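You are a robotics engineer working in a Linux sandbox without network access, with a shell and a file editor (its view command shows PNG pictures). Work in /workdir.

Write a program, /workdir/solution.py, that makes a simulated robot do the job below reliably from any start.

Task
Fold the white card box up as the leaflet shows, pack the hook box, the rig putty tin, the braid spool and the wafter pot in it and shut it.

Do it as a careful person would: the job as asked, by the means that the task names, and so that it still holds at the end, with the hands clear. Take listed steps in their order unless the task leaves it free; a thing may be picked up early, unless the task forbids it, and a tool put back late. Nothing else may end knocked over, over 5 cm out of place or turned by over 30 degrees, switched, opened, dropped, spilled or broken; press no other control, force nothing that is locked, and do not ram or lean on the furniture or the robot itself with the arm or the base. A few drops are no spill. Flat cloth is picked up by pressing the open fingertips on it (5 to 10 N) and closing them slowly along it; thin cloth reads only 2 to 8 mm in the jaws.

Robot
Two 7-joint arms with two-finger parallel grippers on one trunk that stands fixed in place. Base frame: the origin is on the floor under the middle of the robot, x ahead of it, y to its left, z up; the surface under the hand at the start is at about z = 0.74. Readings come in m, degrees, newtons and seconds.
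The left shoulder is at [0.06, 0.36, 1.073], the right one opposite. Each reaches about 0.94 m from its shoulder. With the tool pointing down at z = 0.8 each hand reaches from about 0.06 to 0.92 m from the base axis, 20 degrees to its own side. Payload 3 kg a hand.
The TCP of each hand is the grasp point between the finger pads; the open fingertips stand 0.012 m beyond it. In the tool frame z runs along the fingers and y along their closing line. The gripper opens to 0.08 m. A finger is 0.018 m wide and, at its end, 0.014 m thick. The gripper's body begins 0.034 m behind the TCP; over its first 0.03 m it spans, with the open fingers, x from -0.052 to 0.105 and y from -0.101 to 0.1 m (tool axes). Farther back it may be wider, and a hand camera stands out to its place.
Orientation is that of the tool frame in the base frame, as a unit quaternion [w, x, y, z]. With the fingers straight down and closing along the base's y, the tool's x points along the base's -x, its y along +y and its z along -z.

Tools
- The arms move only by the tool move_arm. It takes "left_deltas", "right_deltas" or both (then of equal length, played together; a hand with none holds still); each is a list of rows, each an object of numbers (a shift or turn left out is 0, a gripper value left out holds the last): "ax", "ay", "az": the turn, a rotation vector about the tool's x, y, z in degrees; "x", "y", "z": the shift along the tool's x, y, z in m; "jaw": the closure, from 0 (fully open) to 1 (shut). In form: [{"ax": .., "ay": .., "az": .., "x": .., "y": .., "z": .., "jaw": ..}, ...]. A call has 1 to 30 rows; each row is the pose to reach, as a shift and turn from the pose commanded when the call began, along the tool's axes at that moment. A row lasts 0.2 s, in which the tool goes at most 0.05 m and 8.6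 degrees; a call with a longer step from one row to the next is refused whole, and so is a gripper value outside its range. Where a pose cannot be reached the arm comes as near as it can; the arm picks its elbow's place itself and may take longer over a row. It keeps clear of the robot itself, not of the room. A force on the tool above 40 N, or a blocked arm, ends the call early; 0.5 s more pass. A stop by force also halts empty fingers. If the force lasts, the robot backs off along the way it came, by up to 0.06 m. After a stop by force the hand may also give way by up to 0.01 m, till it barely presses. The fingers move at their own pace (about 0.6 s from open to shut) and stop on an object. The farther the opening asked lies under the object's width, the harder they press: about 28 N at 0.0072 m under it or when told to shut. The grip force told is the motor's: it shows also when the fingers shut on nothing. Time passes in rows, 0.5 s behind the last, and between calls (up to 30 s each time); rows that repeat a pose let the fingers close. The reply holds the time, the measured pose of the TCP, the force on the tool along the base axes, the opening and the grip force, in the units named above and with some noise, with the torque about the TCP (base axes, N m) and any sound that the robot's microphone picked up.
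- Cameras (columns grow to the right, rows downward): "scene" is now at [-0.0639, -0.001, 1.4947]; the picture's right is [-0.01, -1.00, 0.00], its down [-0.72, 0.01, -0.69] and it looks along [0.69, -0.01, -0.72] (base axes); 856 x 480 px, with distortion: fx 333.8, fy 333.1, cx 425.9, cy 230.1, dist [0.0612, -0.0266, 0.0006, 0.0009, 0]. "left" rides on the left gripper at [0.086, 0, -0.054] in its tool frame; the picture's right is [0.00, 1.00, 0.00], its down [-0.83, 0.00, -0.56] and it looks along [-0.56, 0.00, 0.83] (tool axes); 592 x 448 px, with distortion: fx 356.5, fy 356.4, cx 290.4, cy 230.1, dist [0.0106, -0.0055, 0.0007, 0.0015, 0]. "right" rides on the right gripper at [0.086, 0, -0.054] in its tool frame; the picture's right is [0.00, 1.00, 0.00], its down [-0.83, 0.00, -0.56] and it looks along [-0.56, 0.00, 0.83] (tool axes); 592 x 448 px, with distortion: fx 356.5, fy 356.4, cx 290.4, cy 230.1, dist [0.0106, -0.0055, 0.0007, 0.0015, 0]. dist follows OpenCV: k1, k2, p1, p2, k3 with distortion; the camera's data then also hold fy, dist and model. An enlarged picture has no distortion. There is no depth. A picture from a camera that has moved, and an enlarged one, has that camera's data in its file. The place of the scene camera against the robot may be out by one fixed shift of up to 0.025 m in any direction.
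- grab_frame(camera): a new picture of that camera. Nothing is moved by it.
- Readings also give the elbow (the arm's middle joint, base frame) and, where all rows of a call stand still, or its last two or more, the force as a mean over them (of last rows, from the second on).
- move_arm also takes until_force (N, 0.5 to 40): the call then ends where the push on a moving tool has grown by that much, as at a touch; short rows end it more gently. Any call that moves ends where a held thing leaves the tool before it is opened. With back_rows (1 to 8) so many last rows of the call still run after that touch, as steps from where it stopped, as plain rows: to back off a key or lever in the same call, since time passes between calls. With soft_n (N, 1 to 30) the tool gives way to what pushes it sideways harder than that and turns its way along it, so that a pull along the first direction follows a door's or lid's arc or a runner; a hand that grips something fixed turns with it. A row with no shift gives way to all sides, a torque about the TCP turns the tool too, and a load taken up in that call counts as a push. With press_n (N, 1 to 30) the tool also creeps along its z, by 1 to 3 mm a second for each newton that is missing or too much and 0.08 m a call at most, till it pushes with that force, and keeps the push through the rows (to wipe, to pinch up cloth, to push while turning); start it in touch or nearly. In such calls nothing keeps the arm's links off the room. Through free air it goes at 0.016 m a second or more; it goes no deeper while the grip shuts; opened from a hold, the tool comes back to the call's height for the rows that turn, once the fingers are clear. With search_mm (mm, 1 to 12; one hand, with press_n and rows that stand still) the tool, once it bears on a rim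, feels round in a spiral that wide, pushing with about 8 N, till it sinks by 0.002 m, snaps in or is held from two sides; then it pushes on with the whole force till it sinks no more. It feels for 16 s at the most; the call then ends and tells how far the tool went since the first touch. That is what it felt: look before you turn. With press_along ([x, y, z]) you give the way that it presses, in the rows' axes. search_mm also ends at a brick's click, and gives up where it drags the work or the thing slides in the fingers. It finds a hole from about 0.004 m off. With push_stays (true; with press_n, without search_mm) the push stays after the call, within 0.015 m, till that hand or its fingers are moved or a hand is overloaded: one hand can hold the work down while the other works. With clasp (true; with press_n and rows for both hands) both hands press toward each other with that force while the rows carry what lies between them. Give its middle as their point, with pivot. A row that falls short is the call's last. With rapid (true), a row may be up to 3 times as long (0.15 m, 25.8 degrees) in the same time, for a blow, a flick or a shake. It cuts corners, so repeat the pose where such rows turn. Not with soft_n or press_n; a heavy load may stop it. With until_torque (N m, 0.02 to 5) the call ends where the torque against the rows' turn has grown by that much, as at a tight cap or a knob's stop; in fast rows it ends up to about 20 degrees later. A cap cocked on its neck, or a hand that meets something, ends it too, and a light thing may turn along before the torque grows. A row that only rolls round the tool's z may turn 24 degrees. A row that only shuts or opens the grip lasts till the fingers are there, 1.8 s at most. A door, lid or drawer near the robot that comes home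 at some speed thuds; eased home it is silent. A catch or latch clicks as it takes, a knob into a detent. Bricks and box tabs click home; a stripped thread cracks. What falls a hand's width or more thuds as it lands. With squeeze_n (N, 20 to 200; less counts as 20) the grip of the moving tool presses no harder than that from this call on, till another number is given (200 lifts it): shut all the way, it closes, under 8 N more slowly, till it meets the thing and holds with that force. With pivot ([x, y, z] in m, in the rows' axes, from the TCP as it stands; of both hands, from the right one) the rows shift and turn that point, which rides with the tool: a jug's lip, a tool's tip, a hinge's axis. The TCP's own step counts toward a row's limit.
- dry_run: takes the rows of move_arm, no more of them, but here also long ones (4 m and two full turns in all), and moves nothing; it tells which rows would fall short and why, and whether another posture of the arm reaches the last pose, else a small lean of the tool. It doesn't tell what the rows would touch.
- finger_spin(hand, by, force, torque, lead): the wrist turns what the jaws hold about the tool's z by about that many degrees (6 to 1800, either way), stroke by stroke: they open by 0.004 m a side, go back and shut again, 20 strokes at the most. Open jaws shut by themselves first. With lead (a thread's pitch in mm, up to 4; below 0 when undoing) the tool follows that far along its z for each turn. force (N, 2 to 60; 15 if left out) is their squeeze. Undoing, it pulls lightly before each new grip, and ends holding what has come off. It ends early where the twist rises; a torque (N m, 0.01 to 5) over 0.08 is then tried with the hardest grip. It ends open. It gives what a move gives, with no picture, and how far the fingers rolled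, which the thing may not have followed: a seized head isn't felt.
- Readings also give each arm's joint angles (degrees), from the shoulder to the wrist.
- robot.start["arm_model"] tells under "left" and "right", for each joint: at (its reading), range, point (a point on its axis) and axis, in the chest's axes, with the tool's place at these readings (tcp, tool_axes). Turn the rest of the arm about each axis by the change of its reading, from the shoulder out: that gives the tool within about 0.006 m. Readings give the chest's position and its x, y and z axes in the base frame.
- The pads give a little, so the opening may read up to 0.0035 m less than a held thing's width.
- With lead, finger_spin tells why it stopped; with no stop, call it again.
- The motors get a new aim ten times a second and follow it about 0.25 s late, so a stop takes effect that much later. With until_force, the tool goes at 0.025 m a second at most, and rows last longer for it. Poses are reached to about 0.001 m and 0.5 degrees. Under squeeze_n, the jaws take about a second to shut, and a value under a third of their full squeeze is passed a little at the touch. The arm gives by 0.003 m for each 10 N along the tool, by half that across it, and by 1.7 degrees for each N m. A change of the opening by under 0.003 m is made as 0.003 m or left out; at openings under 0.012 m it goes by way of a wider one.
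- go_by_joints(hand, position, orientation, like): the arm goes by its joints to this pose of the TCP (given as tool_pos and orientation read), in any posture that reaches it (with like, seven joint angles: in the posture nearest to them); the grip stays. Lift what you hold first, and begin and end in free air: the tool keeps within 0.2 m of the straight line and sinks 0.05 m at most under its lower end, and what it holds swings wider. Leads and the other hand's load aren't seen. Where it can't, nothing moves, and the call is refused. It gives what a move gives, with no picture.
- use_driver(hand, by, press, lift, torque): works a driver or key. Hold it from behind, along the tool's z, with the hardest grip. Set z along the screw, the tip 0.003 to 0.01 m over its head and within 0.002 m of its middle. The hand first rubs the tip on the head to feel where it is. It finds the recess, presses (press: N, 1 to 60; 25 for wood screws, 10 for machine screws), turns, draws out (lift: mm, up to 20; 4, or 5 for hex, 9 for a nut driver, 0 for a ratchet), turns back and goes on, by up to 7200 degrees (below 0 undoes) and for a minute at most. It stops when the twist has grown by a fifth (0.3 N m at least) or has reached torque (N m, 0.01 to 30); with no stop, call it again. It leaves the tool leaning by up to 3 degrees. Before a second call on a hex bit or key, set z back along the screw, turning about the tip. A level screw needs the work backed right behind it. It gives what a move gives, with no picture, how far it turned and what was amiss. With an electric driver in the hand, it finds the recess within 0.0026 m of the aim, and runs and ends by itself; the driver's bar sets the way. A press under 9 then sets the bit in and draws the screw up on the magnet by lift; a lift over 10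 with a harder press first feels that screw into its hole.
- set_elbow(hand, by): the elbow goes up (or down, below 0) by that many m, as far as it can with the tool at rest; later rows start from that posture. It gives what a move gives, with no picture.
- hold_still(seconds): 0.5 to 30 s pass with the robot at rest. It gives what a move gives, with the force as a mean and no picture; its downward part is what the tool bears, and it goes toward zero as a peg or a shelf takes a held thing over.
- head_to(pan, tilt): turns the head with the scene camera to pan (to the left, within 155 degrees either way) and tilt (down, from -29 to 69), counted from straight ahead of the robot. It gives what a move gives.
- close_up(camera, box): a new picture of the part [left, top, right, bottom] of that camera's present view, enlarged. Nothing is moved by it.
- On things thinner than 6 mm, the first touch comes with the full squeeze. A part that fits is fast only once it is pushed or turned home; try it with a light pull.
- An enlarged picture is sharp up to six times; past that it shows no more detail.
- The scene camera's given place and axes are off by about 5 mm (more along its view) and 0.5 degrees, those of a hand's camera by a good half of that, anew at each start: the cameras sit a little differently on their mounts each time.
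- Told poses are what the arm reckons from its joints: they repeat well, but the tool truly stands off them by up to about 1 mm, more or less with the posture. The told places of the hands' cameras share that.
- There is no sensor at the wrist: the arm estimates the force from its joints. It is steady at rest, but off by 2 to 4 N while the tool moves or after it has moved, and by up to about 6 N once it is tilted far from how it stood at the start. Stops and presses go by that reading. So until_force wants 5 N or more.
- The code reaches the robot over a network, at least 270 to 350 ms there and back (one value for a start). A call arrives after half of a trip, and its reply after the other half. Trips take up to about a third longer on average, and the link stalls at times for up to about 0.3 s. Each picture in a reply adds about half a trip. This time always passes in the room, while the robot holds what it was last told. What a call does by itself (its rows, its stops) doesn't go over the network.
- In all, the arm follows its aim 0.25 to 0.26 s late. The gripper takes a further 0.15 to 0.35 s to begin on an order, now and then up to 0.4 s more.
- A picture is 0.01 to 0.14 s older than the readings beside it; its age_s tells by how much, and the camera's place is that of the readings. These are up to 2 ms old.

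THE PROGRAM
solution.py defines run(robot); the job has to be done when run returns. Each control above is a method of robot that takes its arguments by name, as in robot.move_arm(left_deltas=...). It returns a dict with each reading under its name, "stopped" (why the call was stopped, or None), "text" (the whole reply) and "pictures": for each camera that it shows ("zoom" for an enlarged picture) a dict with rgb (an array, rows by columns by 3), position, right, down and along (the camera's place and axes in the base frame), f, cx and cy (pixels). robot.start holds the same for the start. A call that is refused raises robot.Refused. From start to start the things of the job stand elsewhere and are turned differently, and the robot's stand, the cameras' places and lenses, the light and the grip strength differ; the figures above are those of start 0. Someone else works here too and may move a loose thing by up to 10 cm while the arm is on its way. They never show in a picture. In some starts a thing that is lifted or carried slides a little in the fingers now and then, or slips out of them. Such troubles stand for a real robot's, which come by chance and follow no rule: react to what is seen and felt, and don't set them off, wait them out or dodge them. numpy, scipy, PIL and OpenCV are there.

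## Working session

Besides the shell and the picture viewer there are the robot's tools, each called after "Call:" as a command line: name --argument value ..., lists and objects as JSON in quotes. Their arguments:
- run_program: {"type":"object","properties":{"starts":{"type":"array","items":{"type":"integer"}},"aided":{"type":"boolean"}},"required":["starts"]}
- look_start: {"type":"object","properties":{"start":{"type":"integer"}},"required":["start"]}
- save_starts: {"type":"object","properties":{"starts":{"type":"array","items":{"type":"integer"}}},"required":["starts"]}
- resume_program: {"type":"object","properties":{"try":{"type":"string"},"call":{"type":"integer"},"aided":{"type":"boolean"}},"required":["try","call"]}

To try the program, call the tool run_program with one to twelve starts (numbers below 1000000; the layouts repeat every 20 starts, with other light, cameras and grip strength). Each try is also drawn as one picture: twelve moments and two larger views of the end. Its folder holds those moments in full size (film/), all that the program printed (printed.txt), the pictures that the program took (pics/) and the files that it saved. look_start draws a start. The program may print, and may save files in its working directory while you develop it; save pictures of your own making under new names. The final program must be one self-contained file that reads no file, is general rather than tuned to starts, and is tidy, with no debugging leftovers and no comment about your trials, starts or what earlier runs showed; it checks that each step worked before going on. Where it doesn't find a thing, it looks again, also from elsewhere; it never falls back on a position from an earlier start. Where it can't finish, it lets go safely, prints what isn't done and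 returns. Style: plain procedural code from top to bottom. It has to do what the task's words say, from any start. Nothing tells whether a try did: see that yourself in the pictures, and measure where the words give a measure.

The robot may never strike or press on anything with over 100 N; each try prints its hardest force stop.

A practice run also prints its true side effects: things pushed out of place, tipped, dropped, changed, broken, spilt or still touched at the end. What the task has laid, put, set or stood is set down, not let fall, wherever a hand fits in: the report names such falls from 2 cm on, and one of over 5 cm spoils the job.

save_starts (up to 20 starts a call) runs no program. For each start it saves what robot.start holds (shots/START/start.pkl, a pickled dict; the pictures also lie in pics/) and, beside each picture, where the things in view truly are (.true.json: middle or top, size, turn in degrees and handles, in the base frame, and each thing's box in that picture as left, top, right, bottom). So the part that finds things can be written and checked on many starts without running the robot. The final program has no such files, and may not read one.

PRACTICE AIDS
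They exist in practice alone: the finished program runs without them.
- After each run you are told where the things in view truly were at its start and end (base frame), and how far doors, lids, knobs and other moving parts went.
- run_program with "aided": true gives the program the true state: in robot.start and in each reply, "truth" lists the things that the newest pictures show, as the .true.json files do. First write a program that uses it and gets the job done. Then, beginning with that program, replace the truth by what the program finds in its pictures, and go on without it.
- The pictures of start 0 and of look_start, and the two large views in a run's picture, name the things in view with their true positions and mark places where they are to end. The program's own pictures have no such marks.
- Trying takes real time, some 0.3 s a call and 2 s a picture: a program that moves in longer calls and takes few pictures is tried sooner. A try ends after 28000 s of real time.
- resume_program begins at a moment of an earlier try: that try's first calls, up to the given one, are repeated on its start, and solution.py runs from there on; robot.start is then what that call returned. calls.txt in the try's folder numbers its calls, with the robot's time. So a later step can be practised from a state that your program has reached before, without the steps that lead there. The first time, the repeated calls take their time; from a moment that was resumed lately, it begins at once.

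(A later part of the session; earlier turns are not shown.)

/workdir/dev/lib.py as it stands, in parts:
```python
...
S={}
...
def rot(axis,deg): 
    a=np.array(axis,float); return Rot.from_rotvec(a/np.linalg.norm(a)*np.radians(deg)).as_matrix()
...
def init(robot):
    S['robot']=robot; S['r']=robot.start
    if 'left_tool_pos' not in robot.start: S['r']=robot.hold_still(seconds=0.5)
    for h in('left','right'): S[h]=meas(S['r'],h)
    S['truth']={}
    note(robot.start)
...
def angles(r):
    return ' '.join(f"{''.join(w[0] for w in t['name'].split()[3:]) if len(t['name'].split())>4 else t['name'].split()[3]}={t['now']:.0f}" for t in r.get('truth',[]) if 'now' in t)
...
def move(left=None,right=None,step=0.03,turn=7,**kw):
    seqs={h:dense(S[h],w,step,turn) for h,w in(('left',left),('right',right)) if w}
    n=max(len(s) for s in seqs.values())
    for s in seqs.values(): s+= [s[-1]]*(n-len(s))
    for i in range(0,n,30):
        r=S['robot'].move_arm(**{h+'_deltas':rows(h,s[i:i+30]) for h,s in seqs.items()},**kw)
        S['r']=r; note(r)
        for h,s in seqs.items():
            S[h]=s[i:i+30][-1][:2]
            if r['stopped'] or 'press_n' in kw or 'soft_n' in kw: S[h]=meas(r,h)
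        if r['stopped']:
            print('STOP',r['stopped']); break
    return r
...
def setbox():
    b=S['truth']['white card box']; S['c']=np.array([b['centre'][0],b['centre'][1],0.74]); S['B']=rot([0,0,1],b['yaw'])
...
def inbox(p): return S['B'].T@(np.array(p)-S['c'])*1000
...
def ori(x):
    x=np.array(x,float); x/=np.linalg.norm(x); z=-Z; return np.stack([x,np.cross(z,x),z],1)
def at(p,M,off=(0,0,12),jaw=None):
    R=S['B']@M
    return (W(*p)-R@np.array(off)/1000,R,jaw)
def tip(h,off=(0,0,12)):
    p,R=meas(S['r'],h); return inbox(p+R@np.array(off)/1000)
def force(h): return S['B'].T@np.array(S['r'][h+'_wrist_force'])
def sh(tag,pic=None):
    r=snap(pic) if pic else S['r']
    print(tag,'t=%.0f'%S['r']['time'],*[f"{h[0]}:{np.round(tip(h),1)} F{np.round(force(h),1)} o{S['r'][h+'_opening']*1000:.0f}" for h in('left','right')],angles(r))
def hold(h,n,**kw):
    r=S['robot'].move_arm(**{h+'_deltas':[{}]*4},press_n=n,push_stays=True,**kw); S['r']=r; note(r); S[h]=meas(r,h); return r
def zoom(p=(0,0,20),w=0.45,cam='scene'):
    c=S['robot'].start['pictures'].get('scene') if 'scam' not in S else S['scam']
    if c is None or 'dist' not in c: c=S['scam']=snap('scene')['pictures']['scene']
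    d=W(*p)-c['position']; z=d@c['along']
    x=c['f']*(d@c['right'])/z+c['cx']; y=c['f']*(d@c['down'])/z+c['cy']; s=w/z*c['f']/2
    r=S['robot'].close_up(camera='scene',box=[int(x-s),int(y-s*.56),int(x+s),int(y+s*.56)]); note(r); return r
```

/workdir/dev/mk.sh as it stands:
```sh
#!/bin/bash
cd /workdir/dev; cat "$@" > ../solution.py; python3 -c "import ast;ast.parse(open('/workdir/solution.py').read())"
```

Call:
run_program --starts '[0]' --aided true

```text
start 0: the program ran to its end; ended at 29 s after 20 calls; force stops 0; side effects: dp box is still touched; dp box lid is still touched; picture: runs/007_start0/film.png
truly, at the start (base frame, m): white card box middle [0.614, 0.031, 0.741], turned 167.0 degrees; hook box middle [0.766, -0.426, 0.749], turned 150.0 degrees; white card box inside top [0.614, 0.029, 0.743], turned 167.0 degrees; rig putty tin middle [0.815, -0.316, 0.749], turned 7.0 degrees; braid spool middle [0.492, 0.287, 0.749], turned -140.0 degrees; wafter pot middle [0.818, 0.241, 0.753], turned 23.0 degrees; white card box right front ear middle [0.521, 0.173, 0.741], turned to -0.0 degrees (shut 90.0, open 0.0); white card box right side middle [0.494, 0.059, 0.741], turned to 0.0 degrees (shut 90.0, open 0.0); white card box wall top middle [0.648, 0.175, 0.741], turned to -0.0 degrees (shut 90.0, open 0.0); white card box front wall middle [0.641, 0.146, 0.741], turned to -0.0 degrees (shut 90.0, open 0.0); white card box inner wall middle [0.655, 0.204, 0.741], turned to -0.0 degrees (shut 90.0, open 0.0); white card box left lid wing middle [0.67, -0.223, 0.741], turned to 0.0 degrees (shut 90.0, open 0.0); white card box lid middle [0.561, -0.194, 0.741], turned to 0.0 degrees (shut 90.0, open 0.0); white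 card box lid flap middle [0.536, -0.3, 0.741], turned to 0.0 degrees (shut 90.0, open 0.0); white card box left back ear middle [0.707, -0.112, 0.741], turned to 0.0 degrees (shut 90.0, open 0.0); white card box back wall middle [0.587, -0.084, 0.741], turned to -0.0 degrees (shut 90.0, open 0.0)
truly, at the end (base frame, m): white card box middle [0.616, 0.03, 0.741], turned 166.0 degrees; hook box middle [0.766, -0.426, 0.749], turned 150.0 degrees; white card box inside top [0.616, 0.029, 0.743], turned 166.0 degrees; rig putty tin middle [0.815, -0.316, 0.749], turned 7.0 degrees; braid spool middle [0.492, 0.287, 0.749], turned -140.0 degrees; wafter pot middle [0.818, 0.241, 0.753], turned 23.0 degrees; white card box right side middle [0.496, 0.059, 0.742], turned to 0.2 degrees (shut 90.0, open 0.0); white card box back wall middle [0.588, -0.085, 0.741], turned to 0.0 degrees (shut 90.0, open 0.0); white card box right front ear middle [0.524, 0.174, 0.742], turned to 0.0 degrees (shut 90.0, open 0.0); white card box right back ear middle [0.469, -0.055, 0.742], turned to 0.0 degrees (shut 90.0, open 0.0); white card box front wall middle [0.644, 0.145, 0.742], turned to 0.0 degrees (shut 90.0, open 0.0); white card box left side middle [0.736, 0.001, 0.742], turned to 0.0 degrees (shut 90.0, open 0.0); white card box left back ear middle [0.708, -0.113, 0.742], turned to 0.0 degrees (shut 90.0, open 0.0); white card box wall top middle [0.651, 0.174, 0.742], turned to 0.0 degrees (shut 90.0, open 0.0); white card box inner wall middle [0.658, 0.203, 0.742], turned to -0.0 degrees (shut 90.0, open 0.0); white card box lid middle [0.562, -0.194, 0.741], turned to -0.0 degrees (shut 90.0, open 0.0)
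truly, parts that move: white card box right front ear turns from 90 (shut) to 0 (open) degrees: -0 at the start, -0 to -0 on the way, 0 at the end; white card box right side turns from 90 (shut) to 0 (open) degrees: 0 at the start, 0 to 4.2 on the way, 0.2 at the end; white card box wall top turns from 90 (shut) to 0 (open) degrees: -0 at the start, -0 to -0 on the way, 0 at the end; white card box front wall turns from 90 (shut) to 0 (open) degrees: -0 at the start, -0 to -0 on the way, 0 at the end; white card box inner wall turns from 90 (shut) to 0 (open) degrees: -0 at the start, -0 to -0 on the way, -0 at the end; white card box left lid wing turns from 90 (shut) to 0 (open) degrees: 0 at the start, 0 to 0 on the way, 0 at the end; white card box lid turns from 90 (shut) to 0 (open) degrees: 0 at the start, 0 to 0 on the way, -0 at the end; white card box lid flap turns from 90 (shut) to 0 (open) degrees: 0 at the start, 0 to 0 on the way, 0 at the end
s on the row's line, as far along as the tool got
hold t=8 l:[175.7 -29.8  60.2] F[ 0.7  0.6 -0.1] o0 r:[19.2 39.8  8.1] F[ 1.3  1.9 20. ] o0 bw=0 rs=0 rfe=0 rbe=0 ls=0 lbe=0 fw=0 lid=-0 wt=-0 rlw=0
[155.5823 -29.732    2.9629]
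down t=12 l:[115.7 -30.3   5.8] F[0.5 1.3 0.2] o80 r:[19.1 39.8  8.1] F[ 1.2  1.5 19.9] o0 rs=0 bw=0 rfe=0 rbe=0 fw=0 ls=0 lbe=0 wt=-0 lid=-0 iw=-0
[155.8368 -30.1734   1.1923]
down t=13 l:[115.9 -30.3   3.2] F[0.6 0.4 0.1] o80 r:[19.1 39.8  8.1] F[ 1.   1.4 20. ] o0 rs=0 bw=0 rfe=0 rbe=0 fw=0 ls=0 lbe=0 wt=-0 lid=-0 iw=-0
[150.7475 -29.9115   1.3923]
150 t=15 l:[110.8 -30.1   3.4] F[-0.5 -0.   0.6] o80 r:[19.1 39.8  8.1] F[ 0.8  1.4 19.9] o0 rs=0 bw=0 rfe=0 rbe=0 fw=0 ls=0 lbe=0 wt=-0 iw=-0 lid=-0
[149.5425 -30.2969   1.7029]
148 t=16 l:[109.6 -30.5   3.6] F[ 2.9 -0.9  1. ] o80 r:[19.  39.8  8.1] F[ 0.7  1.4 19.7] o0 rs=0 bw=0 rfe=0 rbe=0 fw=0 ls=0 lbe=0 wt=-0 iw=-0 lid=-0
[148.7569 -30.2774   1.6136]
146 t=17 l:[108.8 -30.4   3.4] F[5.1 0.1 0.8] o80 r:[18.7 39.7  8.2] F[-0.2  0.8 19.3] o0 rs=0 bw=0 rfe=0 rbe=0 fw=0 ls=0 lbe=0 wt=-0 iw=-0 lid=-0
[147.5816 -30.4597   1.425 ]
144.5 t=19 l:[107.6 -30.5   3.1] F[ 6.7 -0.8  1.3] o80 r:[18.2 39.5  8.3] F[-1.2  0.6 18.8] o0 rs=-0 bw=0 rfe=0 rbe=0 fw=0 ls=0 lbe=0 wt=-0 iw=-0 lid=-0
[147.5121 -30.6973   3.0759]
3 t=20 l:[107.5 -30.8   4.8] F[ 6.4 -1.2 -0.5] o80 r:[18.1 39.5  8.3] F[-1.6  0.4 18.8] o0 rs=2 bw=0 rfe=0 rbe=0 fw=0 ls=0 lbe=0 wt=-0 iw=-0 lid=-0
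[146.8888 -30.8368   5.1652]
6 t=22 l:[106.9 -30.9   7. ] F[ 6.2 -0.9 -1.3] o80 r:[17.9 39.4  8.3] F[-0.7  0.3 19.1] o0 rs=4 bw=0 rfe=0 rbe=0 fw=0 ls=0 lbe=0 wt=-0 iw=-0 lid=-0
[144.384  -30.3544   9.8923]
10 t=23 l:[104.4 -30.5  11.9] F[-0.2 -0.1 -0.6] o80 r:[17.8 39.4  8.2] F[-0.8  0.1 19.3] o0 rs=0 bw=0 rfe=0 rbe=0 fw=0 ls=0 lbe=0 wt=0 iw=0 lid=-0
[143.1698 -30.4294  14.3923]
15 t=25 l:[103.2 -30.6  16.4] F[0.4 1.  0.3] o80 r:[17.8 39.4  8.3] F[-0.8  0.3 19.4] o0 rs=0 bw=0 rfe=0 rbe=0 fw=0 ls=0 lbe=0 wt=0 iw=0 lid=-0
[142.3078 -29.8074  18.0923]
20 t=26 l:[102.4 -30.   20.1] F[ 0.1  1.3 -0.6] o80 r:[17.8 39.4  8.3] F[-0.7  0.1 19.1] o0 rs=0 bw=0 rfe=0 rbe=0 fw=0 ls=0 lbe=0 wt=0 iw=0 lid=-0
[140.4565 -30.2348  21.5923]
25 t=27 l:[100.5 -30.4  23.6] F[-0.4  1.1 -0.1] o80 r:[17.8 39.4  8.3] F[-1.1  0.4 19.2] o0 rs=0 bw=0 rfe=0 rbe=0 fw=0 ls=0 lbe=0 wt=0 iw=0 lid=-0
[138.8075 -30.205   25.7923]
30 t=29 l:[ 98.9 -30.4  27.8] F[-0.4  0.3  0.3] o80 r:[17.8 39.4  8.3] F[-0.8  0.4 19.2] o0 rs=0 bw=0 rfe=0 rbe=0 fw=0 ls=0 lbe=0 wt=0 iw=0 lid=-0
```

```bash
cd /workdir/dev; cat >> lib.py <<'E'
def ang(n): return S['truth'][n]['now']
def arc(th,r,u0=96.5,z0=1.5): return u0+r*np.cos(np.radians(th)),z0+r*np.sin(np.radians(th))
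def s1(tag,h,off,*names):
    print(tag,np.round(tip(h,off),1),'F',np.round(force(h),1),*[f'{ang(n):.1f}' for n in names])
E
cat > e5.py <<'E'
def run(robot):
    init(robot); setbox()
    MR=rot(V,-15)@rot(U,-15)@ori(V-U)
    move(left=[at((175,-30,60),ori(-V),jaw=1)],right=[at((-20,30,60),MR,jaw=1)])
    move(right=[at((-20,30,14),MR,jaw=1)])
    move(right=[at((-20,30,-5),MR)],until_force=6)
    hold('right',28,press_along=list(MR.T@-Z)); sh('hold')
    zoom((100,0,10),0.3)
    v=-10
    for name,M0,off,jaw,t0 in(('pad',ori(-V),(0,-40*np.sign(-ori(-V)[0,1]),12),0,3),('outer',ori(-V),(0,13.5*np.sign(-ori(-V)[0,1]),12),1,0)):
        ML=rot(V,t0)@M0
        move(left=[at((160,v,40),ML,off,jaw=jaw)]*3)
        move(left=[at((154,v,4),ML,off)]*2)
        move(left=[at((154,v,0.8*(t0>0)),ML,off)]*3); s1(name,'left',off,'right side')
        move(left=[at((135,v,0.8*(t0>0)),ML,off)],until_force=12,step=0.002); s1('in','left',off,'right side')
        u0=inbox(S['left'][0]+S['left'][1]@np.array(off)/1000)[0]
        print('u0',u0); u0-=2
        for th in(0,3,6,9,12,15,18,21):
            u,z=arc(th,53); u+=u0-149.5; z+=-1.5+0.8*(t0>0)
            move(left=[at((u,v,z),ML,off)]*2); s1(th,'left',off,'right side')
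        move(left=[at((165,v,25),ML,off)]*2); s1('rel','left',off,'right side')
        sh('')
        if ang('right side')>2: break
    zoom((100,0,10),0.3)
E
./mk.sh lib.py e5.py
```

```text
(no output)
```

Call:
run_program --starts '[0]' --aided true

```text
start 0: the program ran to its end; ended at 47 s after 32 calls; force stops 0; side effects: dp box is still touched; picture: runs/008_start0/film.png
truly, at the start (base frame, m): white card box middle [0.614, 0.031, 0.741], turned 167.0 degrees; hook box middle [0.766, -0.426, 0.749], turned 150.0 degrees; white card box inside top [0.614, 0.029, 0.743], turned 167.0 degrees; rig putty tin middle [0.815, -0.316, 0.749], turned 7.0 degrees; braid spool middle [0.492, 0.287, 0.749], turned -140.0 degrees; wafter pot middle [0.818, 0.241, 0.753], turned 23.0 degrees; white card box right front ear middle [0.521, 0.173, 0.741], turned to -0.0 degrees (shut 90.0, open 0.0); white card box right side middle [0.494, 0.059, 0.741], turned to 0.0 degrees (shut 90.0, open 0.0); white card box wall top middle [0.648, 0.175, 0.741], turned to -0.0 degrees (shut 90.0, open 0.0); white card box front wall middle [0.641, 0.146, 0.741], turned to -0.0 degrees (shut 90.0, open 0.0); white card box inner wall middle [0.655, 0.204, 0.741], turned to -0.0 degrees (shut 90.0, open 0.0); white card box left lid wing middle [0.67, -0.223, 0.741], turned to 0.0 degrees (shut 90.0, open 0.0); white card box lid middle [0.561, -0.194, 0.741], turned to 0.0 degrees (shut 90.0, open 0.0); white card box lid flap middle [0.536, -0.3, 0.741], turned to 0.0 degrees (shut 90.0, open 0.0); white card box left back ear middle [0.707, -0.112, 0.741], turned to 0.0 degrees (shut 90.0, open 0.0); white card box back wall middle [0.587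, -0.084, 0.741], turned to -0.0 degrees (shut 90.0, open 0.0)
truly, at the end (base frame, m): white card box middle [0.62, 0.032, 0.741], turned 166.0 degrees; hook box middle [0.766, -0.426, 0.749], turned 150.0 degrees; white card box inside top [0.62, 0.03, 0.743], turned 166.0 degrees; rig putty tin middle [0.815, -0.316, 0.749], turned 7.0 degrees; braid spool middle [0.492, 0.287, 0.749], turned -140.0 degrees; wafter pot middle [0.818, 0.241, 0.753], turned 23.0 degrees; white card box right side middle [0.5, 0.061, 0.743], turned to 3.2 degrees (shut 90.0, open 0.0); white card box back wall middle [0.592, -0.083, 0.741], turned to 0.0 degrees (shut 90.0, open 0.0); white card box left side middle [0.74, 0.003, 0.742], turned to 0.0 degrees (shut 90.0, open 0.0); white card box right front ear middle [0.528, 0.175, 0.743], turned to 0.0 degrees (shut 90.0, open 0.0); white card box left back ear middle [0.712, -0.112, 0.742], turned to 0.0 degrees (shut 90.0, open 0.0); white card box right back ear middle [0.473, -0.054, 0.743], turned to 0.1 degrees (shut 90.0, open 0.0); white card box front wall middle [0.648, 0.146, 0.742], turned to -0.0 degrees (shut 90.0, open 0.0); white card box left front ear middle [0.767, 0.117, 0.742], turned to 0.0 degrees (shut 90.0, open 0.0); white card box wall top middle [0.655, 0.176, 0.742], turned to -0.0 degrees (shut 90.0, open 0.0); white card box lid middle [0.566, -0.193, 0.741], turned to -0.0 degrees (shut 90.0, open 0.0)
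truly, parts that move: white card box right front ear turns from 90 (shut) to 0 (open) degrees: -0 at the start, -0 to -0 on the way, 0 at the end; white card box right side turns from 90 (shut) to 0 (open) degrees: 0 at the start, 0 to 18.9 on the way, 3.2 at the end; white card box wall top turns from 90 (shut) to 0 (open) degrees: -0 at the start, -0 to -0 on the way, -0 at the end; white card box front wall turns from 90 (shut) to 0 (open) degrees: -0 at the start, -0 to -0 on the way, -0 at the end; white card box inner wall turns from 90 (shut) to 0 (open) degrees: -0 at the start, -0 to -0 on the way, -0 at the end; white card box left lid wing turns from 90 (shut) to 0 (open) degrees: 0 at the start, 0 to 0 on the way, 0 at the end; white card box lid turns from 90 (shut) to 0 (open) degrees: 0 at the start, 0 to 0 on the way, -0 at the end; white card box lid flap turns from 90 (shut) to 0 (open) degrees: 0 at the start, 0 to 0 on the way, 0 at the end
STOP stopped in row 1 (right hand): the force on the tool changed by as much as was asked; the commanded pose now lies on the row's line, as far along as the tool got
hold t=9 l:[176.1 -30.   60.6] F[ 0.4  1.5 -0.2] o0 r:[-20.5  29.5   6. ] F[ 5.3  7.1 27.7] o0 bw=0 rs=0 ls=0 rfe=0 lbe=0 fw=0 rbe=0 lfe=0 wt=-0 lid=-0
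pad [155.   -9.8   1. ] F [-0.1  1.1 -0.3] 0.0
STOP stopped in row 9 (left hand): the force on the tool changed by as much as was asked; the commanded pose now lies on the row's line, as far along as the tool got
in [144.8 -10.9   1.6] F [0.7 0.4 0.1] 0.3
u0 144.82602824356889
0 [144.4  -9.4   0.6] F [ 2.7 -0.4  0. ] 0.0
3 [144.4  -9.5   2.8] F [ 2.9  1.2 -0.7] 2.2
6 [144.1  -9.5   5.3] F [ 5.3  0.4 -1.7] 4.7
9 [142.5  -9.8   8.6] F [ 1.1  0.2 -0.7] 0.6
12 [142.2  -9.6  11.6] F [ 0.7  0.4 -1. ] 0.6
15 [141.6  -9.6  14.3] F [ 0.6  0.1 -1.2] 0.6
18 [141.1  -9.7  16.7] F [ 0.4  0.3 -1.4] 0.6
21 [140.   -9.2  19.5] F [ 0.7 -0.  -1. ] 0.6
rel [165.8  -9.3  25. ] F [-0.1  1.2 -0.6] 0.6
 t=28 l:[125.9  -9.3  27.3] F[-0.1  1.2 -0.6] o80 r:[-24.2  28.8   5.8] F[-0.8  3.4 27.5] o0 rs=1 bw=0 ls=0 rfe=0 rbe=0 lbe=0 fw=0 lfe=0 wt=-0 lid=-0
outer [154.7  -9.3  -0.2] F [1.6 1.7 1.8] 0.6
STOP stopped in row 10 (left hand): the force on the tool changed by as much as was asked; the commanded pose now lies on the row's line, as far along as the tool got
in [144.1  -9.3  -0. ] F [3.8 1.3 1. ] 0.4
u0 144.06757338407576
0 [143.9  -9.4   0. ] F [7.8 2.  2.6] 0.5
3 [143.7  -9.2   1.2] F [7.7 2.  0.1] 1.7
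6 [143.7  -9.6   3.9] F [ 6.7  1.6 -1.1] 4.7
9 [143.   -9.6   6.3] F [ 5.   2.2 -1.2] 7.5
12 [142.6  -9.7   8.8] F [ 5.5  1.8 -2.4] 10.0
15 [142.1  -9.7  11.3] F [ 5.   2.2 -3.8] 12.9
18 [141.4  -9.7  13.8] F [ 5.6  2.4 -3.6] 15.4
21 [140.4 -10.   16.6] F [ 5.4  0.1 -4.5] 18.9
rel [164.7 -10.   25.1] F [-0.1  0.6 -0.4] 3.2
 t=46 l:[178.2 -10.   25. ] F[-0.1  0.6 -0.4] o0 r:[-24.7  28.4   5.8] F[-0.4  1.9 27.9] o0 rs=3 bw=0 ls=0 rfe=0 lbe=0 rbe=0 fw=-0 lfe=0 wt=-0 lid=-0
```

```bash
cd /workdir; d=$(ls -d runs/* | tail -1); head -20 $d/printed.txt | cut -c1-200
```

```text
STOP stopped in row 1 (right hand): the force on the tool changed by as much as was asked; the commanded pose now lies on the row's line, as far along as the tool got
hold t=9 l:[176.1 -30.   60.6] F[ 0.4  1.5 -0.2] o0 r:[-20.5  29.5   6. ] F[ 5.3  7.1 27.7] o0 bw=0 rs=0 ls=0 rfe=0 lbe=0 fw=0 rbe=0 lfe=0 wt=-0 lid=-0
pad [155.   -9.8   1. ] F [-0.1  1.1 -0.3] 0.0
STOP stopped in row 9 (left hand): the force on the tool changed by as much as was asked; the commanded pose now lies on the row's line, as far along as the tool got
in [144.8 -10.9   1.6] F [0.7 0.4 0.1] 0.3
u0 144.82602824356889
0 [144.4  -9.4   0.6] F [ 2.7 -0.4  0. ] 0.0
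3 [144.4  -9.5   2.8] F [ 2.9  1.2 -0.7] 2.2
6 [144.1  -9.5   5.3] F [ 5.3  0.4 -1.7] 4.7
9 [142.5  -9.8   8.6] F [ 1.1  0.2 -0.7] 0.6
12 [142.2  -9.6  11.6] F [ 0.7  0.4 -1. ] 0.6
15 [141.6  -9.6  14.3] F [ 0.6  0.1 -1.2] 0.6
18 [141.1  -9.7  16.7] F [ 0.4  0.3 -1.4] 0.6
21 [140.   -9.2  19.5] F [ 0.7 -0.  -1. ] 0.6
rel [165.8  -9.3  25. ] F [-0.1  1.2 -0.6] 0.6
 t=28 l:[125.9  -9.3  27.3] F[-0.1  1.2 -0.6] o80 r:[-24.2  28.8   5.8] F[-0.8  3.4 27.5] o0 rs=1 bw=0 ls=0 rfe=0 rbe=0 lbe=0 fw=0 lfe=0 wt=-0 lid=-0
outer [154.7  -9.3  -0.2] F [1.6 1.7 1.8] 0.6
STOP stopped in row 10 (left hand): the force on the tool changed by as much as was asked; the commanded pose now lies on the row's line, as far along as the tool got
in [144.1  -9.3  -0. ] F [3.8 1.3 1. ] 0.4
u0 144.06757338407576
```

```bash
cd /workdir/dev; cat > e6.py <<'E'
def run(robot):
    init(robot); setbox()
    MR=rot(U,-15)@ori(V)
    ML=ori(U); off=(-9,0,12); v=-55
    move(left=[at((175,v,60),ML,jaw=1)],right=[at((0,80,60),MR,jaw=1)])
    move(right=[at((0,80,14),MR,jaw=1)])
    move(right=[at((0,80,-5),MR)],until_force=6)
    hold('right',28,press_along=list(MR.T@-Z)); sh('hold')
    zoom((100,0,10),0.3)
    n='right side'
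    move(left=[at((156,v,4),ML,off)]*2)
    move(left=[at((156,v,-0.3),ML,off)]*3); s1('down','left',off,n)
    for u in(150,147,144,142):
        move(left=[at((u,v,-0.3),ML,off)]*2); s1(u,'left',off,n)
        if force('left')[0]>5.5: break
    u0=u
    for th in(4,8,12,16,20,26,32,40,48):
        u,z=arc(th,53); u+=u0-149.5-th*0.05; z+=-1.5
        move(left=[at((u,v,z),ML,off)]*2); s1(th,'left',off,n)
    zoom((100,0,10),0.3); sh('')
    for u in(110,100,94,88,80,70,60):
        move(left=[at((u,v,35),ML,off)],step=0.005); s1(u,'left',off,n)
        move(left=[at((u+30,v,35),ML,off)],step=0.008); s1('  rel','left',off,n)
    sh('')
    robot.hold_still(seconds=10); print(angles(zoom((100,0,10),0.3)))
    robot.hold_still(seconds=30); print(angles(zoom((100,0,10),0.3)))
E
./mk.sh lib.py e6.py
```

```text
(no output)
```

Call:
run_program --starts '[0]' --aided true

```text
start 0: the program ran to its end; ended at 97 s after 39 calls; force stops 0; side effects: dp box is still touched; picture: runs/009_start0/film.png
truly, at the start (base frame, m): white card box middle [0.614, 0.031, 0.741], turned 167.0 degrees; hook box middle [0.766, -0.426, 0.749], turned 150.0 degrees; white card box inside top [0.614, 0.029, 0.743], turned 167.0 degrees; rig putty tin middle [0.815, -0.316, 0.749], turned 7.0 degrees; braid spool middle [0.492, 0.287, 0.749], turned -140.0 degrees; wafter pot middle [0.818, 0.241, 0.753], turned 23.0 degrees; white card box right front ear middle [0.521, 0.173, 0.741], turned to -0.0 degrees (shut 90.0, open 0.0); white card box right side middle [0.494, 0.059, 0.741], turned to 0.0 degrees (shut 90.0, open 0.0); white card box wall top middle [0.648, 0.175, 0.741], turned to -0.0 degrees (shut 90.0, open 0.0); white card box front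 wall middle [0.641, 0.146, 0.741], turned to -0.0 degrees (shut 90.0, open 0.0); white card box inner wall middle [0.655, 0.204, 0.741], turned to -0.0 degrees (shut 90.0, open 0.0); white card box left lid wing middle [0.67, -0.223, 0.741], turned to 0.0 degrees (shut 90.0, open 0.0); white card box lid middle [0.561, -0.194, 0.741], turned to 0.0 degrees (shut 90.0, open 0.0); white card box lid flap middle [0.536, -0.3, 0.741], turned to 0.0 degrees (shut 90.0, open 0.0); white card box left back ear middle [0.707, -0.112, 0.741], turned to 0.0 degrees (shut 90.0, open 0.0); white card box back wall middle [0.587, -0.084, 0.741], turned to -0.0 degrees (shut 90.0, open 0.0)
truly, at the end (base frame, m): white card box middle [0.619, 0.032, 0.741], turned 166.0 degrees; hook box middle [0.766, -0.426, 0.749], turned 150.0 degrees; white card box inside top [0.619, 0.03, 0.743], turned 166.0 degrees; rig putty tin middle [0.815, -0.316, 0.749], turned 7.0 degrees; braid spool middle [0.492, 0.287, 0.749], turned -140.0 degrees; wafter pot middle [0.818, 0.241, 0.753], turned 23.0 degrees; white card box back wall middle [0.591, -0.083, 0.742], turned to 0.0 degrees (shut 90.0, open 0.0); white card box right side middle [0.5, 0.061, 0.742], turned to 1.1 degrees (shut 90.0, open 0.0); white card box right front ear middle [0.528, 0.175, 0.742], turned to -0.0 degrees (shut 90.0, open 0.0); white card box left back ear middle [0.711, -0.112, 0.742], turned to 0.1 degrees (shut 90.0, open 0.0); white card box right back ear middle [0.472, -0.053, 0.742], turned to 0.0 degrees (shut 90.0, open 0.0); white card box front wall middle [0.647, 0.147, 0.742], turned to 0.0 degrees (shut 90.0, open 0.0); white card box lid middle [0.564, -0.193, 0.742], turned to -0.0 degrees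 (shut 90.0, open 0.0); white card box left side middle [0.739, 0.003, 0.741], turned to 0.0 degrees (shut 90.0, open 0.0); white card box wall top middle [0.655, 0.176, 0.742], turned to -0.0 degrees (shut 90.0, open 0.0); white card box inner wall middle [0.662, 0.204, 0.742], turned to -0.0 degrees (shut 90.0, open 0.0)
truly, parts that move: white card box right front ear turns from 90 (shut) to 0 (open) degrees: -0 at the start, -0 to -0 on the way, -0 at the end; white card box right side turns from 90 (shut) to 0 (open) degrees: 0 at the start, 0 to 3.1 on the way, 1.1 at the end; white card box wall top turns from 90 (shut) to 0 (open) degrees: -0 at the start, -0 to -0 on the way, -0 at the end; white card box front wall turns from 90 (shut) to 0 (open) degrees: -0 at the start, -0 to -0 on the way, 0 at the end; white card box inner wall turns from 90 (shut) to 0 (open) degrees: -0 at the start, -0 to -0 on the way, -0 at the end; white card box left lid wing turns from 90 (shut) to 0 (open) degrees: 0 at the start, 0 to 0 on the way, -0 at the end; white card box lid turns from 90 (shut) to 0 (open) degrees: 0 at the start, 0 to 0 on the way, -0 at the end; white card box lid flap turns from 90 (shut) to 0 (open) degrees: 0 at the start, 0 to 0 on the way, 0 at the end
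STOP stopped in row 1 (right hand): the force on the tool changed by as much as was asked; the commanded pose now lies on the row's line, as far along as the tool got
hold t=8 l:[175.7 -54.8  60.2] F[ 0.1  0.7 -0.5] o0 r:[-0.5 79.3  5.2] F[ 5.2  4.4 28. ] o0 bw=0 rs=0 rfe=-0 lbe=0 rbe=0 lid=-0 ls=0 llw=0 rlw=0 fw=-0
down [156.9 -54.6  -0.1] F [1.  0.2 0.6] 0.0
150 [150.6 -55.2  -0.4] F [-0.   0.5  1.4] 0.0
147 [148.2 -54.6   0.1] F [0.5 0.1 0.3] 0.0
144 [146.8 -55.3  -0.4] F [ 5.2 -0.4  1.5] 0.0
142 [146.  -55.6  -0.2] F [ 8.1 -1.3  2.2] 0.0
4 [144.8 -56.3   2.6] F [ 7.  -2.9 -0.6] 3.1
8 [141.6 -54.8   7.4] F [0.  0.4 0. ] 1.2
12 [140.5 -55.   11.1] F [-0.4  1.4 -0.1] 1.2
16 [139.6 -55.5  14.8] F [ 0.2  0.9 -0.4] 1.2
20 [138.3 -54.4  18.2] F [0.2 0.6 0.7] 1.2
26 [136.1 -55.2  23.3] F [-0.7  0.3 -0.4] 1.2
32 [133.  -55.2  28.5] F [0.5 1.1 0.5] 1.2
40 [128.6 -54.9  34.9] F [0.6 0.6 0. ] 1.2
48 [123.1 -54.9  39.8] F [-0.3  0.2  0.5] 1.2
 t=27 l:[132.1 -54.9  39.8] F[-0.3  0.2  0.5] o0 r:[-3.3 78.3  5.1] F[-0.4  1.6 27.9] o0 bw=0 rs=1 rfe=-0 lbe=0 rbe=0 lid=-0 ls=0 fw=0 wt=-0 llw=0
110 [110.8 -54.7  35.1] F [-0.3  0.1  0.8] 1.2
  rel [140.3 -55.4  35.1] F [0.  0.4 0.5] 1.2
100 [101.2 -55.   35. ] F [0.3 1.2 0. ] 1.2
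  rel [129.9 -54.6  35.4] F [0.  0.8 0.3] 1.2
94 [ 94.6 -54.9  35.4] F [ 0.4  0.7 -0.4] 1.2
  rel [124.4 -54.7  35.6] F [ 0.3  1.2 -0.3] 1.2
88 [ 88.5 -54.8  35.7] F [ 0.5  0.8 -0.4] 1.2
  rel [118.4 -54.7  35.2] F [-0.3  0.8 -0.9] 1.2
80 [ 80.8 -55.   35.6] F [-0.1  0.9 -1.3] 1.2
  rel [110.7 -54.9  35.4] F [-1.2  1.1  0.3] 1.2
70 [ 71.  -54.7  35.4] F [1.6 1.6 0.1] 1.2
  rel [100.7 -55.1  35.2] F [ 0.5  1.  -0.3] 1.2
60 [ 60.5 -55.2  34.5] F [-0.3  0.7 -0.3] 1.2
  rel [ 90.7 -54.6  35. ] F [ 0.7  1.4 -0.2] 1.2
 t=54 l:[ 99.7 -54.6  35. ] F[ 0.7  1.4 -0.2] o0 r:[-3.9 77.6  5.2] F[-1.1  1.2 27. ] o0 bw=0 rs=1 rfe=-0 lbe=0 rbe=0 fw=0 lid=-0 ls=0 wt=-0 iw=-0
bw=0 rs=1 rfe=-0 lbe=0 rbe=0 fw=0 lid=-0 ls=0 wt=-0 iw=-0
bw=0 rs=1 rfe=-0 lbe=0 rbe=0 fw=0 lid=-0 ls=0 wt=-0 iw=-0
```

```bash
cd /workdir/dev; sed -i "s/print('STOP',r\['stopped'\]); break/print('STOP',r['stopped'][:90]) if 'as was asked' not in r['stopped'] else 0; break/" lib.py; cat > e7.py <<'E'
def run(robot):
    init(robot); setbox()
    MR=rot(U,-10)@ori(V)
    ML=ori(U)
    move(left=[at((0,-60,60),ML,jaw=1)],right=[at((0,200,60),MR,jaw=1)])
    move(right=[at((0,200,14),MR,jaw=1)])
    move(right=[at((0,200,-5),MR)],until_force=6)
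    hold('right',28,press_along=list(MR.T@-Z)); sh('hold')
    for name,M,jaw in [('flat',ML,1)]+[('x%d'%t,rot(V,t)@ML,1) for t in(-3,-8,-20,-40,8,20)]+[('y%d'%t,rot(U,t)@ML,1) for t in(3,8,16,25)]:
        move(left=[at((0,-60,20),M,jaw=jaw)]*2)
        move(left=[at((0,-60,-5),M)],until_force=6)
        z=tip('left')[2]; out=[]
        for d in(1,3,5):
            move(left=[at((0,-60,z-d),M)]*3); out+=[f"z{tip('left')[2]:.1f} F{force('left')[2]:.1f}"]
        if name in('flat','x-8','y8'):
          for v in(-50,-40,-50,-60):
            move(left=[at((0,v,z-3),M)],step=0.002); out+=[str(np.round(force('left')[1:],1))]
        print(name,*out)
    sh('')
    move(right=[at((0,200,40),MR)])
    move(left=[at((0,60,20),ML)]*2)
    move(left=[at((0,60,-2),ML)]*2); sh('')
    for v in(55,50,45,50,55,60):
        move(left=[at((0,v,-2),ML)],step=0.001); print(tip('left'),force('left'),S['truth']['white card box']['centre'])
E
./mk.sh lib.py e7.py
```

```text
(no output)
```

Call:
run_program --starts '[0]' --aided true

```text
start 0: the program ran to its end; ended at 130 s after 80 calls; force stops 1, the hardest at 47 N; side effects: dp box is still touched; picture: runs/010_start0/film.png
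truly, at the start (base frame, m): white card box middle [0.614, 0.031, 0.741], turned 167.0 degrees; hook box middle [0.766, -0.426, 0.749], turned 150.0 degrees; white card box inside top [0.614, 0.029, 0.743], turned 167.0 degrees; rig putty tin middle [0.815, -0.316, 0.749], turned 7.0 degrees; braid spool middle [0.492, 0.287, 0.749], turned -140.0 degrees; wafter pot middle [0.818, 0.241, 0.753], turned 23.0 degrees; white card box right front ear middle [0.521, 0.173, 0.741], turned to -0.0 degrees (shut 90.0, open 0.0); white card box right side middle [0.494, 0.059, 0.741], turned to 0.0 degrees (shut 90.0, open 0.0); white card box wall top middle [0.648, 0.175, 0.741], turned to -0.0 degrees (shut 90.0, open 0.0); white card box front wall middle [0.641, 0.146, 0.741], turned to -0.0 degrees (shut 90.0, open 0.0); white card box inner wall middle [0.655, 0.204, 0.741], turned to -0.0 degrees (shut 90.0, open 0.0); white card box left lid wing middle [0.67, -0.223, 0.741], turned to 0.0 degrees (shut 90.0, open 0.0); white card box lid middle [0.561, -0.194, 0.741], turned to 0.0 degrees (shut 90.0, open 0.0); white card box lid flap middle [0.536, -0.3, 0.741], turned to 0.0 degrees (shut 90.0, open 0.0); white card box left back ear middle [0.707, -0.112, 0.741], turned to 0.0 degrees (shut 90.0, open 0.0); white card box back wall middle [0.587, -0.084, 0.741], turned to -0.0 degrees (shut 90.0, open 0.0)
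truly, at the end (base frame, m): white card box middle [0.617, 0.018, 0.741], turned 167.0 degrees; hook box middle [0.766, -0.426, 0.749], turned 150.0 degrees; white card box inside top [0.616, 0.017, 0.743], turned 167.0 degrees; braid spool middle [0.492, 0.287, 0.749], turned -140.0 degrees; wafter pot middle [0.818, 0.241, 0.753], turned 23.0 degrees; white card box lid middle [0.564, -0.207, 0.741], turned to -0.0 degrees (shut 90.0, open 0.0); white card box back wall middle [0.59, -0.097, 0.741], turned to 0.0 degrees (shut 90.0, open 0.0); white card box right lid wing middle [0.453, -0.184, 0.742], turned to 0.1 degrees (shut 90.0, open 0.0); white card box left lid wing middle [0.673, -0.236, 0.742], turned to 0.1 degrees (shut 90.0, open 0.0); white card box right side middle [0.497, 0.047, 0.742], turned to 0.0 degrees (shut 90.0, open 0.0); white card box left side middle [0.737, -0.01, 0.742], turned to 0.1 degrees (shut 90.0, open 0.0); white card box right back ear middle [0.47, -0.068, 0.742], turned to 0.1 degrees (shut 90.0, open 0.0); white card box left back ear middle [0.71, -0.124, 0.742], turned to 0.1 degrees (shut 90.0, open 0.0); white card box lid flap middle [0.539, -0.312, 0.742], turned to 0.0 degrees (shut 90.0, open 0.0); white card box front wall middle [0.644, 0.133, 0.742], turned to 0.0 degrees (shut 90.0, open 0.0); white card box wall top middle [0.651, 0.162, 0.742], turned to 0.0 degrees (shut 90.0, open 0.0)
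truly, parts that move: white card box right front ear turns from 90 (shut) to 0 (open) degrees: -0 at the start, -0 to -0 on the way, 0 at the end; white card box right side turns from 90 (shut) to 0 (open) degrees: 0 at the start, 0 to 0 on the way, 0 at the end; white card box wall top turns from 90 (shut) to 0 (open) degrees: -0 at the start, -0 to -0 on the way, 0 at the end; white card box front wall turns from 90 (shut) to 0 (open) degrees: -0 at the start, -0 to -0 on the way, 0 at the end; white card box inner wall turns from 90 (shut) to 0 (open) degrees: -0 at the start, -0 to -0 on the way, -0 at the end; white card box left lid wing turns from 90 (shut) to 0 (open) degrees: 0 at the start, 0 to 0.1 on the way, 0.1 at the end; white card box lid turns from 90 (shut) to 0 (open) degrees: 0 at the start, 0 to 0 on the way, -0 at the end; white card box lid flap turns from 90 (shut) to 0 (open) degrees: 0 at the start, 0 to 0 on the way, 0 at the end
hold t=8 l:[  1.3 -60.5  60. ] F[-0.   0.9 -0.2] o0 r:[  0.3 200.1   4.4] F[ 7.8  4.3 28.1] o0 lid=0 bw=-0 fw=0 wt=-0 llw=0 rlw=0 iw=-0 lf=0 lbe=0 rbe=0
flat z2.8 F3.9 z2.8 F6.2 z2.8 F10.5 [-6.   7.9] [-6.1  9.2] [6.6 7.8] [5.7 6.7]
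x-3 z3.2 F3.8 z3.2 F6.0 z3.1 F10.3
x-8 z3.8 F4.2 z3.7 F6.3 z3.6 F10.7 [-5.2  7.1] [-5.5  6.3] [5.5 8.1] [6.5 6.2]
x-20 z5.7 F2.6 z5.6 F7.1 z5.5 F11.8
x-40 z8.4 F3.2 z8.3 F8.5 z8.2 F13.1
x8 z3.9 F2.8 z3.8 F4.9 z3.8 F9.1
x20 z5.5 F2.2 z5.5 F4.5 z5.4 F8.5
y3 z3.2 F3.8 z3.0 F6.5 z2.9 F10.9
y8 z4.4 F3.2 z3.6 F6.9 z3.3 F9.6 [-5.7  6.2] [-6.5  6.2] [6.8 5.9] [7.5 5.7]
y16 z6.2 F3.8 z6.0 F6.0 z5.5 F10.4
y25 z8.1 F2.9 z7.8 F5.6 z7.3 F9.3
 t=114 l:[ -0.3 -60.9   7.3] F[ 3.6 -0.3  9.3] o0 r:[ -0.9 199.5   4.2] F[ 4.2  2.9 26.7] o0 lid=0 fw=0 wt=-0 bw=-0 iw=-0 llw=0 rlw=0 rfe=0 lfe=0 lf=0
STOP stopped in row 2 (left hand): the force on the tool passed its limit at 47 N (the readings
 t=119 l:[-0.3 59.8  3. ] F[1.  0.7 1.9] o10 r:[  0.  201.2  26.5] F[-2.8 -0.1 -1. ] o0 lid=-0 bw=0 rlw=0 llw=0 rs=0 ls=0 rbe=0 lbe=0 lf=0 fw=0
[-1.1705 57.1756  2.9   ] [ 2.653   3.1783 10.5   ] [0.615, 0.019, 0.741]
[-1.2798 52.3022  2.7001] [1.4162 4.5348 9.    ] [0.617, 0.023, 0.741]
[-1.4143 47.5502  2.6001] [ 2.5629  4.9022 10.3   ] [0.618, 0.027, 0.741]
[-1.9246 48.2854  2.6006] [ 3.3356 -2.0009 10.7   ] [0.618, 0.026, 0.741]
[-2.547  52.76    2.7006] [ 2.4138 -3.3427  9.9   ] [0.618, 0.023, 0.741]
[-2.2443 57.5781  2.6004] [ 0.0677 -2.9606  9.7   ] [0.617, 0.018, 0.741]
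```

```bash
cd /workdir/dev; cat > e8.py <<'E'
def run(robot):
    init(robot); setbox()
    MR=rot(V,-30)@ori(U)
    ML=ori(U); off=(-8.6,0,12); v=0
    move(left=[at((175,v,60),ML,jaw=1)],right=[at((-30,0,60),MR,jaw=1)])
    move(right=[at((-30,0,14),MR,jaw=1)])
    move(right=[at((-30,0,-5),MR)],until_force=6)
    hold('right',28,press_along=list(MR.T@-Z)); sh('hold')
    zoom((100,0,10),0.3)
    n='right side'
    move(left=[at((156,v,4),ML,off)]*2)
    move(left=[at((156,v,-0.6),ML,off)]*3); s1('down','left',off,n)
    for u in(150,147,145,143,141,139):
        move(left=[at((u,v,-0.6),ML,off)]*2); s1(u,'left',off,n)
        if force('left')[0]>10: break
    u0=u
    for th in(2,4,6,8,10,13,16,20,26,32,40,48):
        u,z=arc(th,53); u+=u0-149.5; z+=-1.5-0.6
        move(left=[at((u,v,z),ML,off)],step=0.001); s1(th,'left',off,n)
        if th>10 and ang(n)<4: return
    zoom((100,0,10),0.3); sh('')
    for u in(110,100,94,88,80,70,60):
        move(left=[at((u,v,35),ML,off)],step=0.005); s1(u,'left',off,n)
        move(left=[at((u+30,v,35),ML,off)],step=0.008); s1('  rel','left',off,n)
    sh('')
    robot.hold_still(seconds=10); print(angles(zoom((100,0,10),0.3)))
    robot.hold_still(seconds=30); print(angles(zoom((100,0,10),0.3)))
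E
./mk.sh lib.py e8.py
```

```text
(no output)
```

Call:
run_program --starts '[0]' --aided true

```text
start 0: the program ran to its end; ended at 25 s after 18 calls; force stops 0; side effects: dp box is still touched; picture: runs/011_start0/film.png
truly, at the start (base frame, m): white card box middle [0.614, 0.031, 0.741], turned 167.0 degrees; hook box middle [0.766, -0.426, 0.749], turned 150.0 degrees; white card box inside top [0.614, 0.029, 0.743], turned 167.0 degrees; rig putty tin middle [0.815, -0.316, 0.749], turned 7.0 degrees; braid spool middle [0.492, 0.287, 0.749], turned -140.0 degrees; wafter pot middle [0.818, 0.241, 0.753], turned 23.0 degrees; white card box right front ear middle [0.521, 0.173, 0.741], turned to -0.0 degrees (shut 90.0, open 0.0); white card box right side middle [0.494, 0.059, 0.741], turned to 0.0 degrees (shut 90.0, open 0.0); white card box wall top middle [0.648, 0.175, 0.741], turned to -0.0 degrees (shut 90.0, open 0.0); white card box front wall middle [0.641, 0.146, 0.741], turned to -0.0 degrees (shut 90.0, open 0.0); white card box inner wall middle [0.655, 0.204, 0.741], turned to -0.0 degrees (shut 90.0, open 0.0); white card box left lid wing middle [0.67, -0.223, 0.741], turned to 0.0 degrees (shut 90.0, open 0.0); white card box lid middle [0.561, -0.194, 0.741], turned to 0.0 degrees (shut 90.0, open 0.0); white card box lid flap middle [0.536, -0.3, 0.741], turned to 0.0 degrees (shut 90.0, open 0.0); white card box left back ear middle [0.707, -0.112, 0.741], turned to 0.0 degrees (shut 90.0, open 0.0); white card box back wall middle [0.587, -0.084, 0.741], turned to -0.0 degrees (shut 90.0, open 0.0)
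truly, at the end (base frame, m): white card box middle [0.62, 0.032, 0.741], turned 167.0 degrees; white card box inside top [0.619, 0.03, 0.743], turned 167.0 degrees; braid spool middle [0.492, 0.287, 0.749], turned -140.0 degrees; wafter pot middle [0.818, 0.241, 0.753], turned 23.0 degrees; white card box right side middle [0.5, 0.06, 0.742], turned to 0.8 degrees (shut 90.0, open 0.0); white card box left side middle [0.74, 0.004, 0.742], turned to 0.0 degrees (shut 90.0, open 0.0); white card box right back ear middle [0.473, -0.055, 0.742], turned to 0.0 degrees (shut 90.0, open 0.0); white card box back wall middle [0.593, -0.083, 0.741], turned to 0.0 degrees (shut 90.0, open 0.0); white card box front wall middle [0.647, 0.147, 0.742], turned to 0.0 degrees (shut 90.0, open 0.0); white card box right front ear middle [0.527, 0.174, 0.742], turned to 0.0 degrees (shut 90.0, open 0.0); white card box left back ear middle [0.713, -0.11, 0.742], turned to 0.0 degrees (shut 90.0, open 0.0); white card box left front ear middle [0.766, 0.118, 0.742], turned to 0.0 degrees (shut 90.0, open 0.0); white card box wall top middle [0.653, 0.176, 0.742], turned to -0.0 degrees (shut 90.0, open 0.0); white card box inner wall middle [0.66, 0.205, 0.742], turned to -0.0 degrees (shut 90.0, open 0.0); white card box lid middle [0.567, -0.193, 0.741], turned to -0.0 degrees (shut 90.0, open 0.0); white card box right lid wing middle [0.456, -0.171, 0.742], turned to 0.0 degrees (shut 90.0, open 0.0)
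truly, parts that move: white card box right front ear turns from 90 (shut) to 0 (open) degrees: -0 at the start, -0 to -0 on the way, 0 at the end; white card box right side turns from 90 (shut) to 0 (open) degrees: 0 at the start, 0 to 4.5 on the way, 0.8 at the end; white card box wall top turns from 90 (shut) to 0 (open) degrees: -0 at the start, -0 to -0 on the way, -0 at the end; white card box front wall turns from 90 (shut) to 0 (open) degrees: -0 at the start, -0 to -0 on the way, 0 at the end; white card box inner wall turns from 90 (shut) to 0 (open) degrees: -0 at the start, -0 to -0 on the way, -0 at the end; white card box left lid wing turns from 90 (shut) to 0 (open) degrees: 0 at the start, 0 to 0 on the way, 0 at the end; white card box lid turns from 90 (shut) to 0 (open) degrees: 0 at the start, 0 to 0 on the way, -0 at the end; white card box lid flap turns from 90 (shut) to 0 (open) degrees: 0 at the start, 0 to 0 on the way, 0 at the end
hold t=8 l:[176.    0.   60.2] F[ 0.6 -0.3 -0.8] o0 r:[-31.7  -0.9   7.3] F[ 6.   6.4 28.1] o0 ls=0 rs=0 bw=0 fw=0 rbe=0 lbe=0 lfe=0 rfe=0 wt=-0 iw=-0
down [156.8   0.7   0. ] F [ 0.3  0.5 -0.1] 0.0
150 [150.4   0.1  -0.2] F [-0.6  0.6  0.1] 0.0
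147 [148.4   0.3  -0.3] F [1.9 0.  1.8] -0.0
145 [148.1   0.2  -0.3] F [6.6 0.7 2.9] -0.0
143 [147.    0.2  -0.2] F [ 9.5 -1.1  3.6] 0.0
141 [145.8   0.1  -0.3] F [11.1 -0.4  2.4] 0.0
2 [145.    0.   -0.2] F [ 9.8 -0.1 -0.5] 0.0
4 [145.2   0.1   1.5] F [ 9.8 -0.  -0.8] 1.6
6 [144.8  -0.    3.2] F [10.1 -0.  -1. ] 3.6
8 [144.7  -0.1   4.9] F [ 9.8  0.2 -0.9] 4.5
10 [140.6   0.2   8.4] F [0.3 0.2 0.3] 0.8
13 [140.3   0.2  11.8] F [ 0.1 -0.5  0.4] 0.8
```

```bash
cd /workdir/dev; cat > e9.py <<'E'
def lift(h,n,v,M,off,jaw,u0,L,N=8,press=0,ths=(3,6,9,12,16,20),tilt=0,zb=-0.3):
    Mt=rot(V,tilt)@M
    e=u0+L
    move(**{h:[at((e+12,v,30),Mt,off,jaw)]*3})
    move(**{h:[at((e+6,v,zb),Mt,off)]*3},step=0.01); s1('down',h,off,n)
    u=e+1
    while True:
        move(**{h:[at((u,v,zb),Mt,off)]*2})
        if force(h)[0]>N or u<e-22: break
        u-=2
    s1('in %.0f'%u,h,off,n)
    if press:
        move(**{h:[at((u,v,zb-press),Mt,off)]*3}); s1('press',h,off,n)
    for th in ths:
        uu,z=arc(th,L,u0); uu+=u-e; z+=-1.5+zb
        move(**{h:[at((uu,v,z),Mt,off)]},step=0.002); s1(th,h,off,n)
        if th>8 and ang(n)<3: break
    move(**{h:[at((e+12,v,z+3),Mt,off)]*2},step=0.004); s1('rel',h,off,n)
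    move(**{h:[at((e+12,v,40),Mt,off)]})
def run(robot):
    init(robot); setbox()
    MR=rot(V,-30)@ori(U)
    move(left=[at((175,0,60),ori(-V),jaw=1)],right=[at((-30,0,60),MR,jaw=1)])
    move(right=[at((-30,0,14),MR,jaw=1)])
    move(right=[at((-30,0,-5),MR)],until_force=6)
    hold('right',28,press_along=list(MR.T@-Z)); sh('hold')
    zoom((100,0,10),0.3)
    M=ori(-V); off=(0,-13.3*M[0,1],12)
    lift('left','right side',0,M,off,1,96.5,53,N=6,press=3,tilt=-5,zb=0)
    move(right=[at((-30,0,60),MR)])
    move(right=[at((-30,240,60),MR)],left=[at((150,240,60),M)])
    move(right=[at((-30,240,14),MR,jaw=1)])
    move(right=[at((-30,240,-5),MR)],until_force=6)
    hold('right',28,press_along=list(MR.T@-Z)); sh('hold')
    zoom((100,240,10),0.3)
    lift('left','right lid wing',240,M,off,1,92,46,N=6)
    sh('')
E
./mk.sh lib.py e9.py
```

```text
(no output)
```

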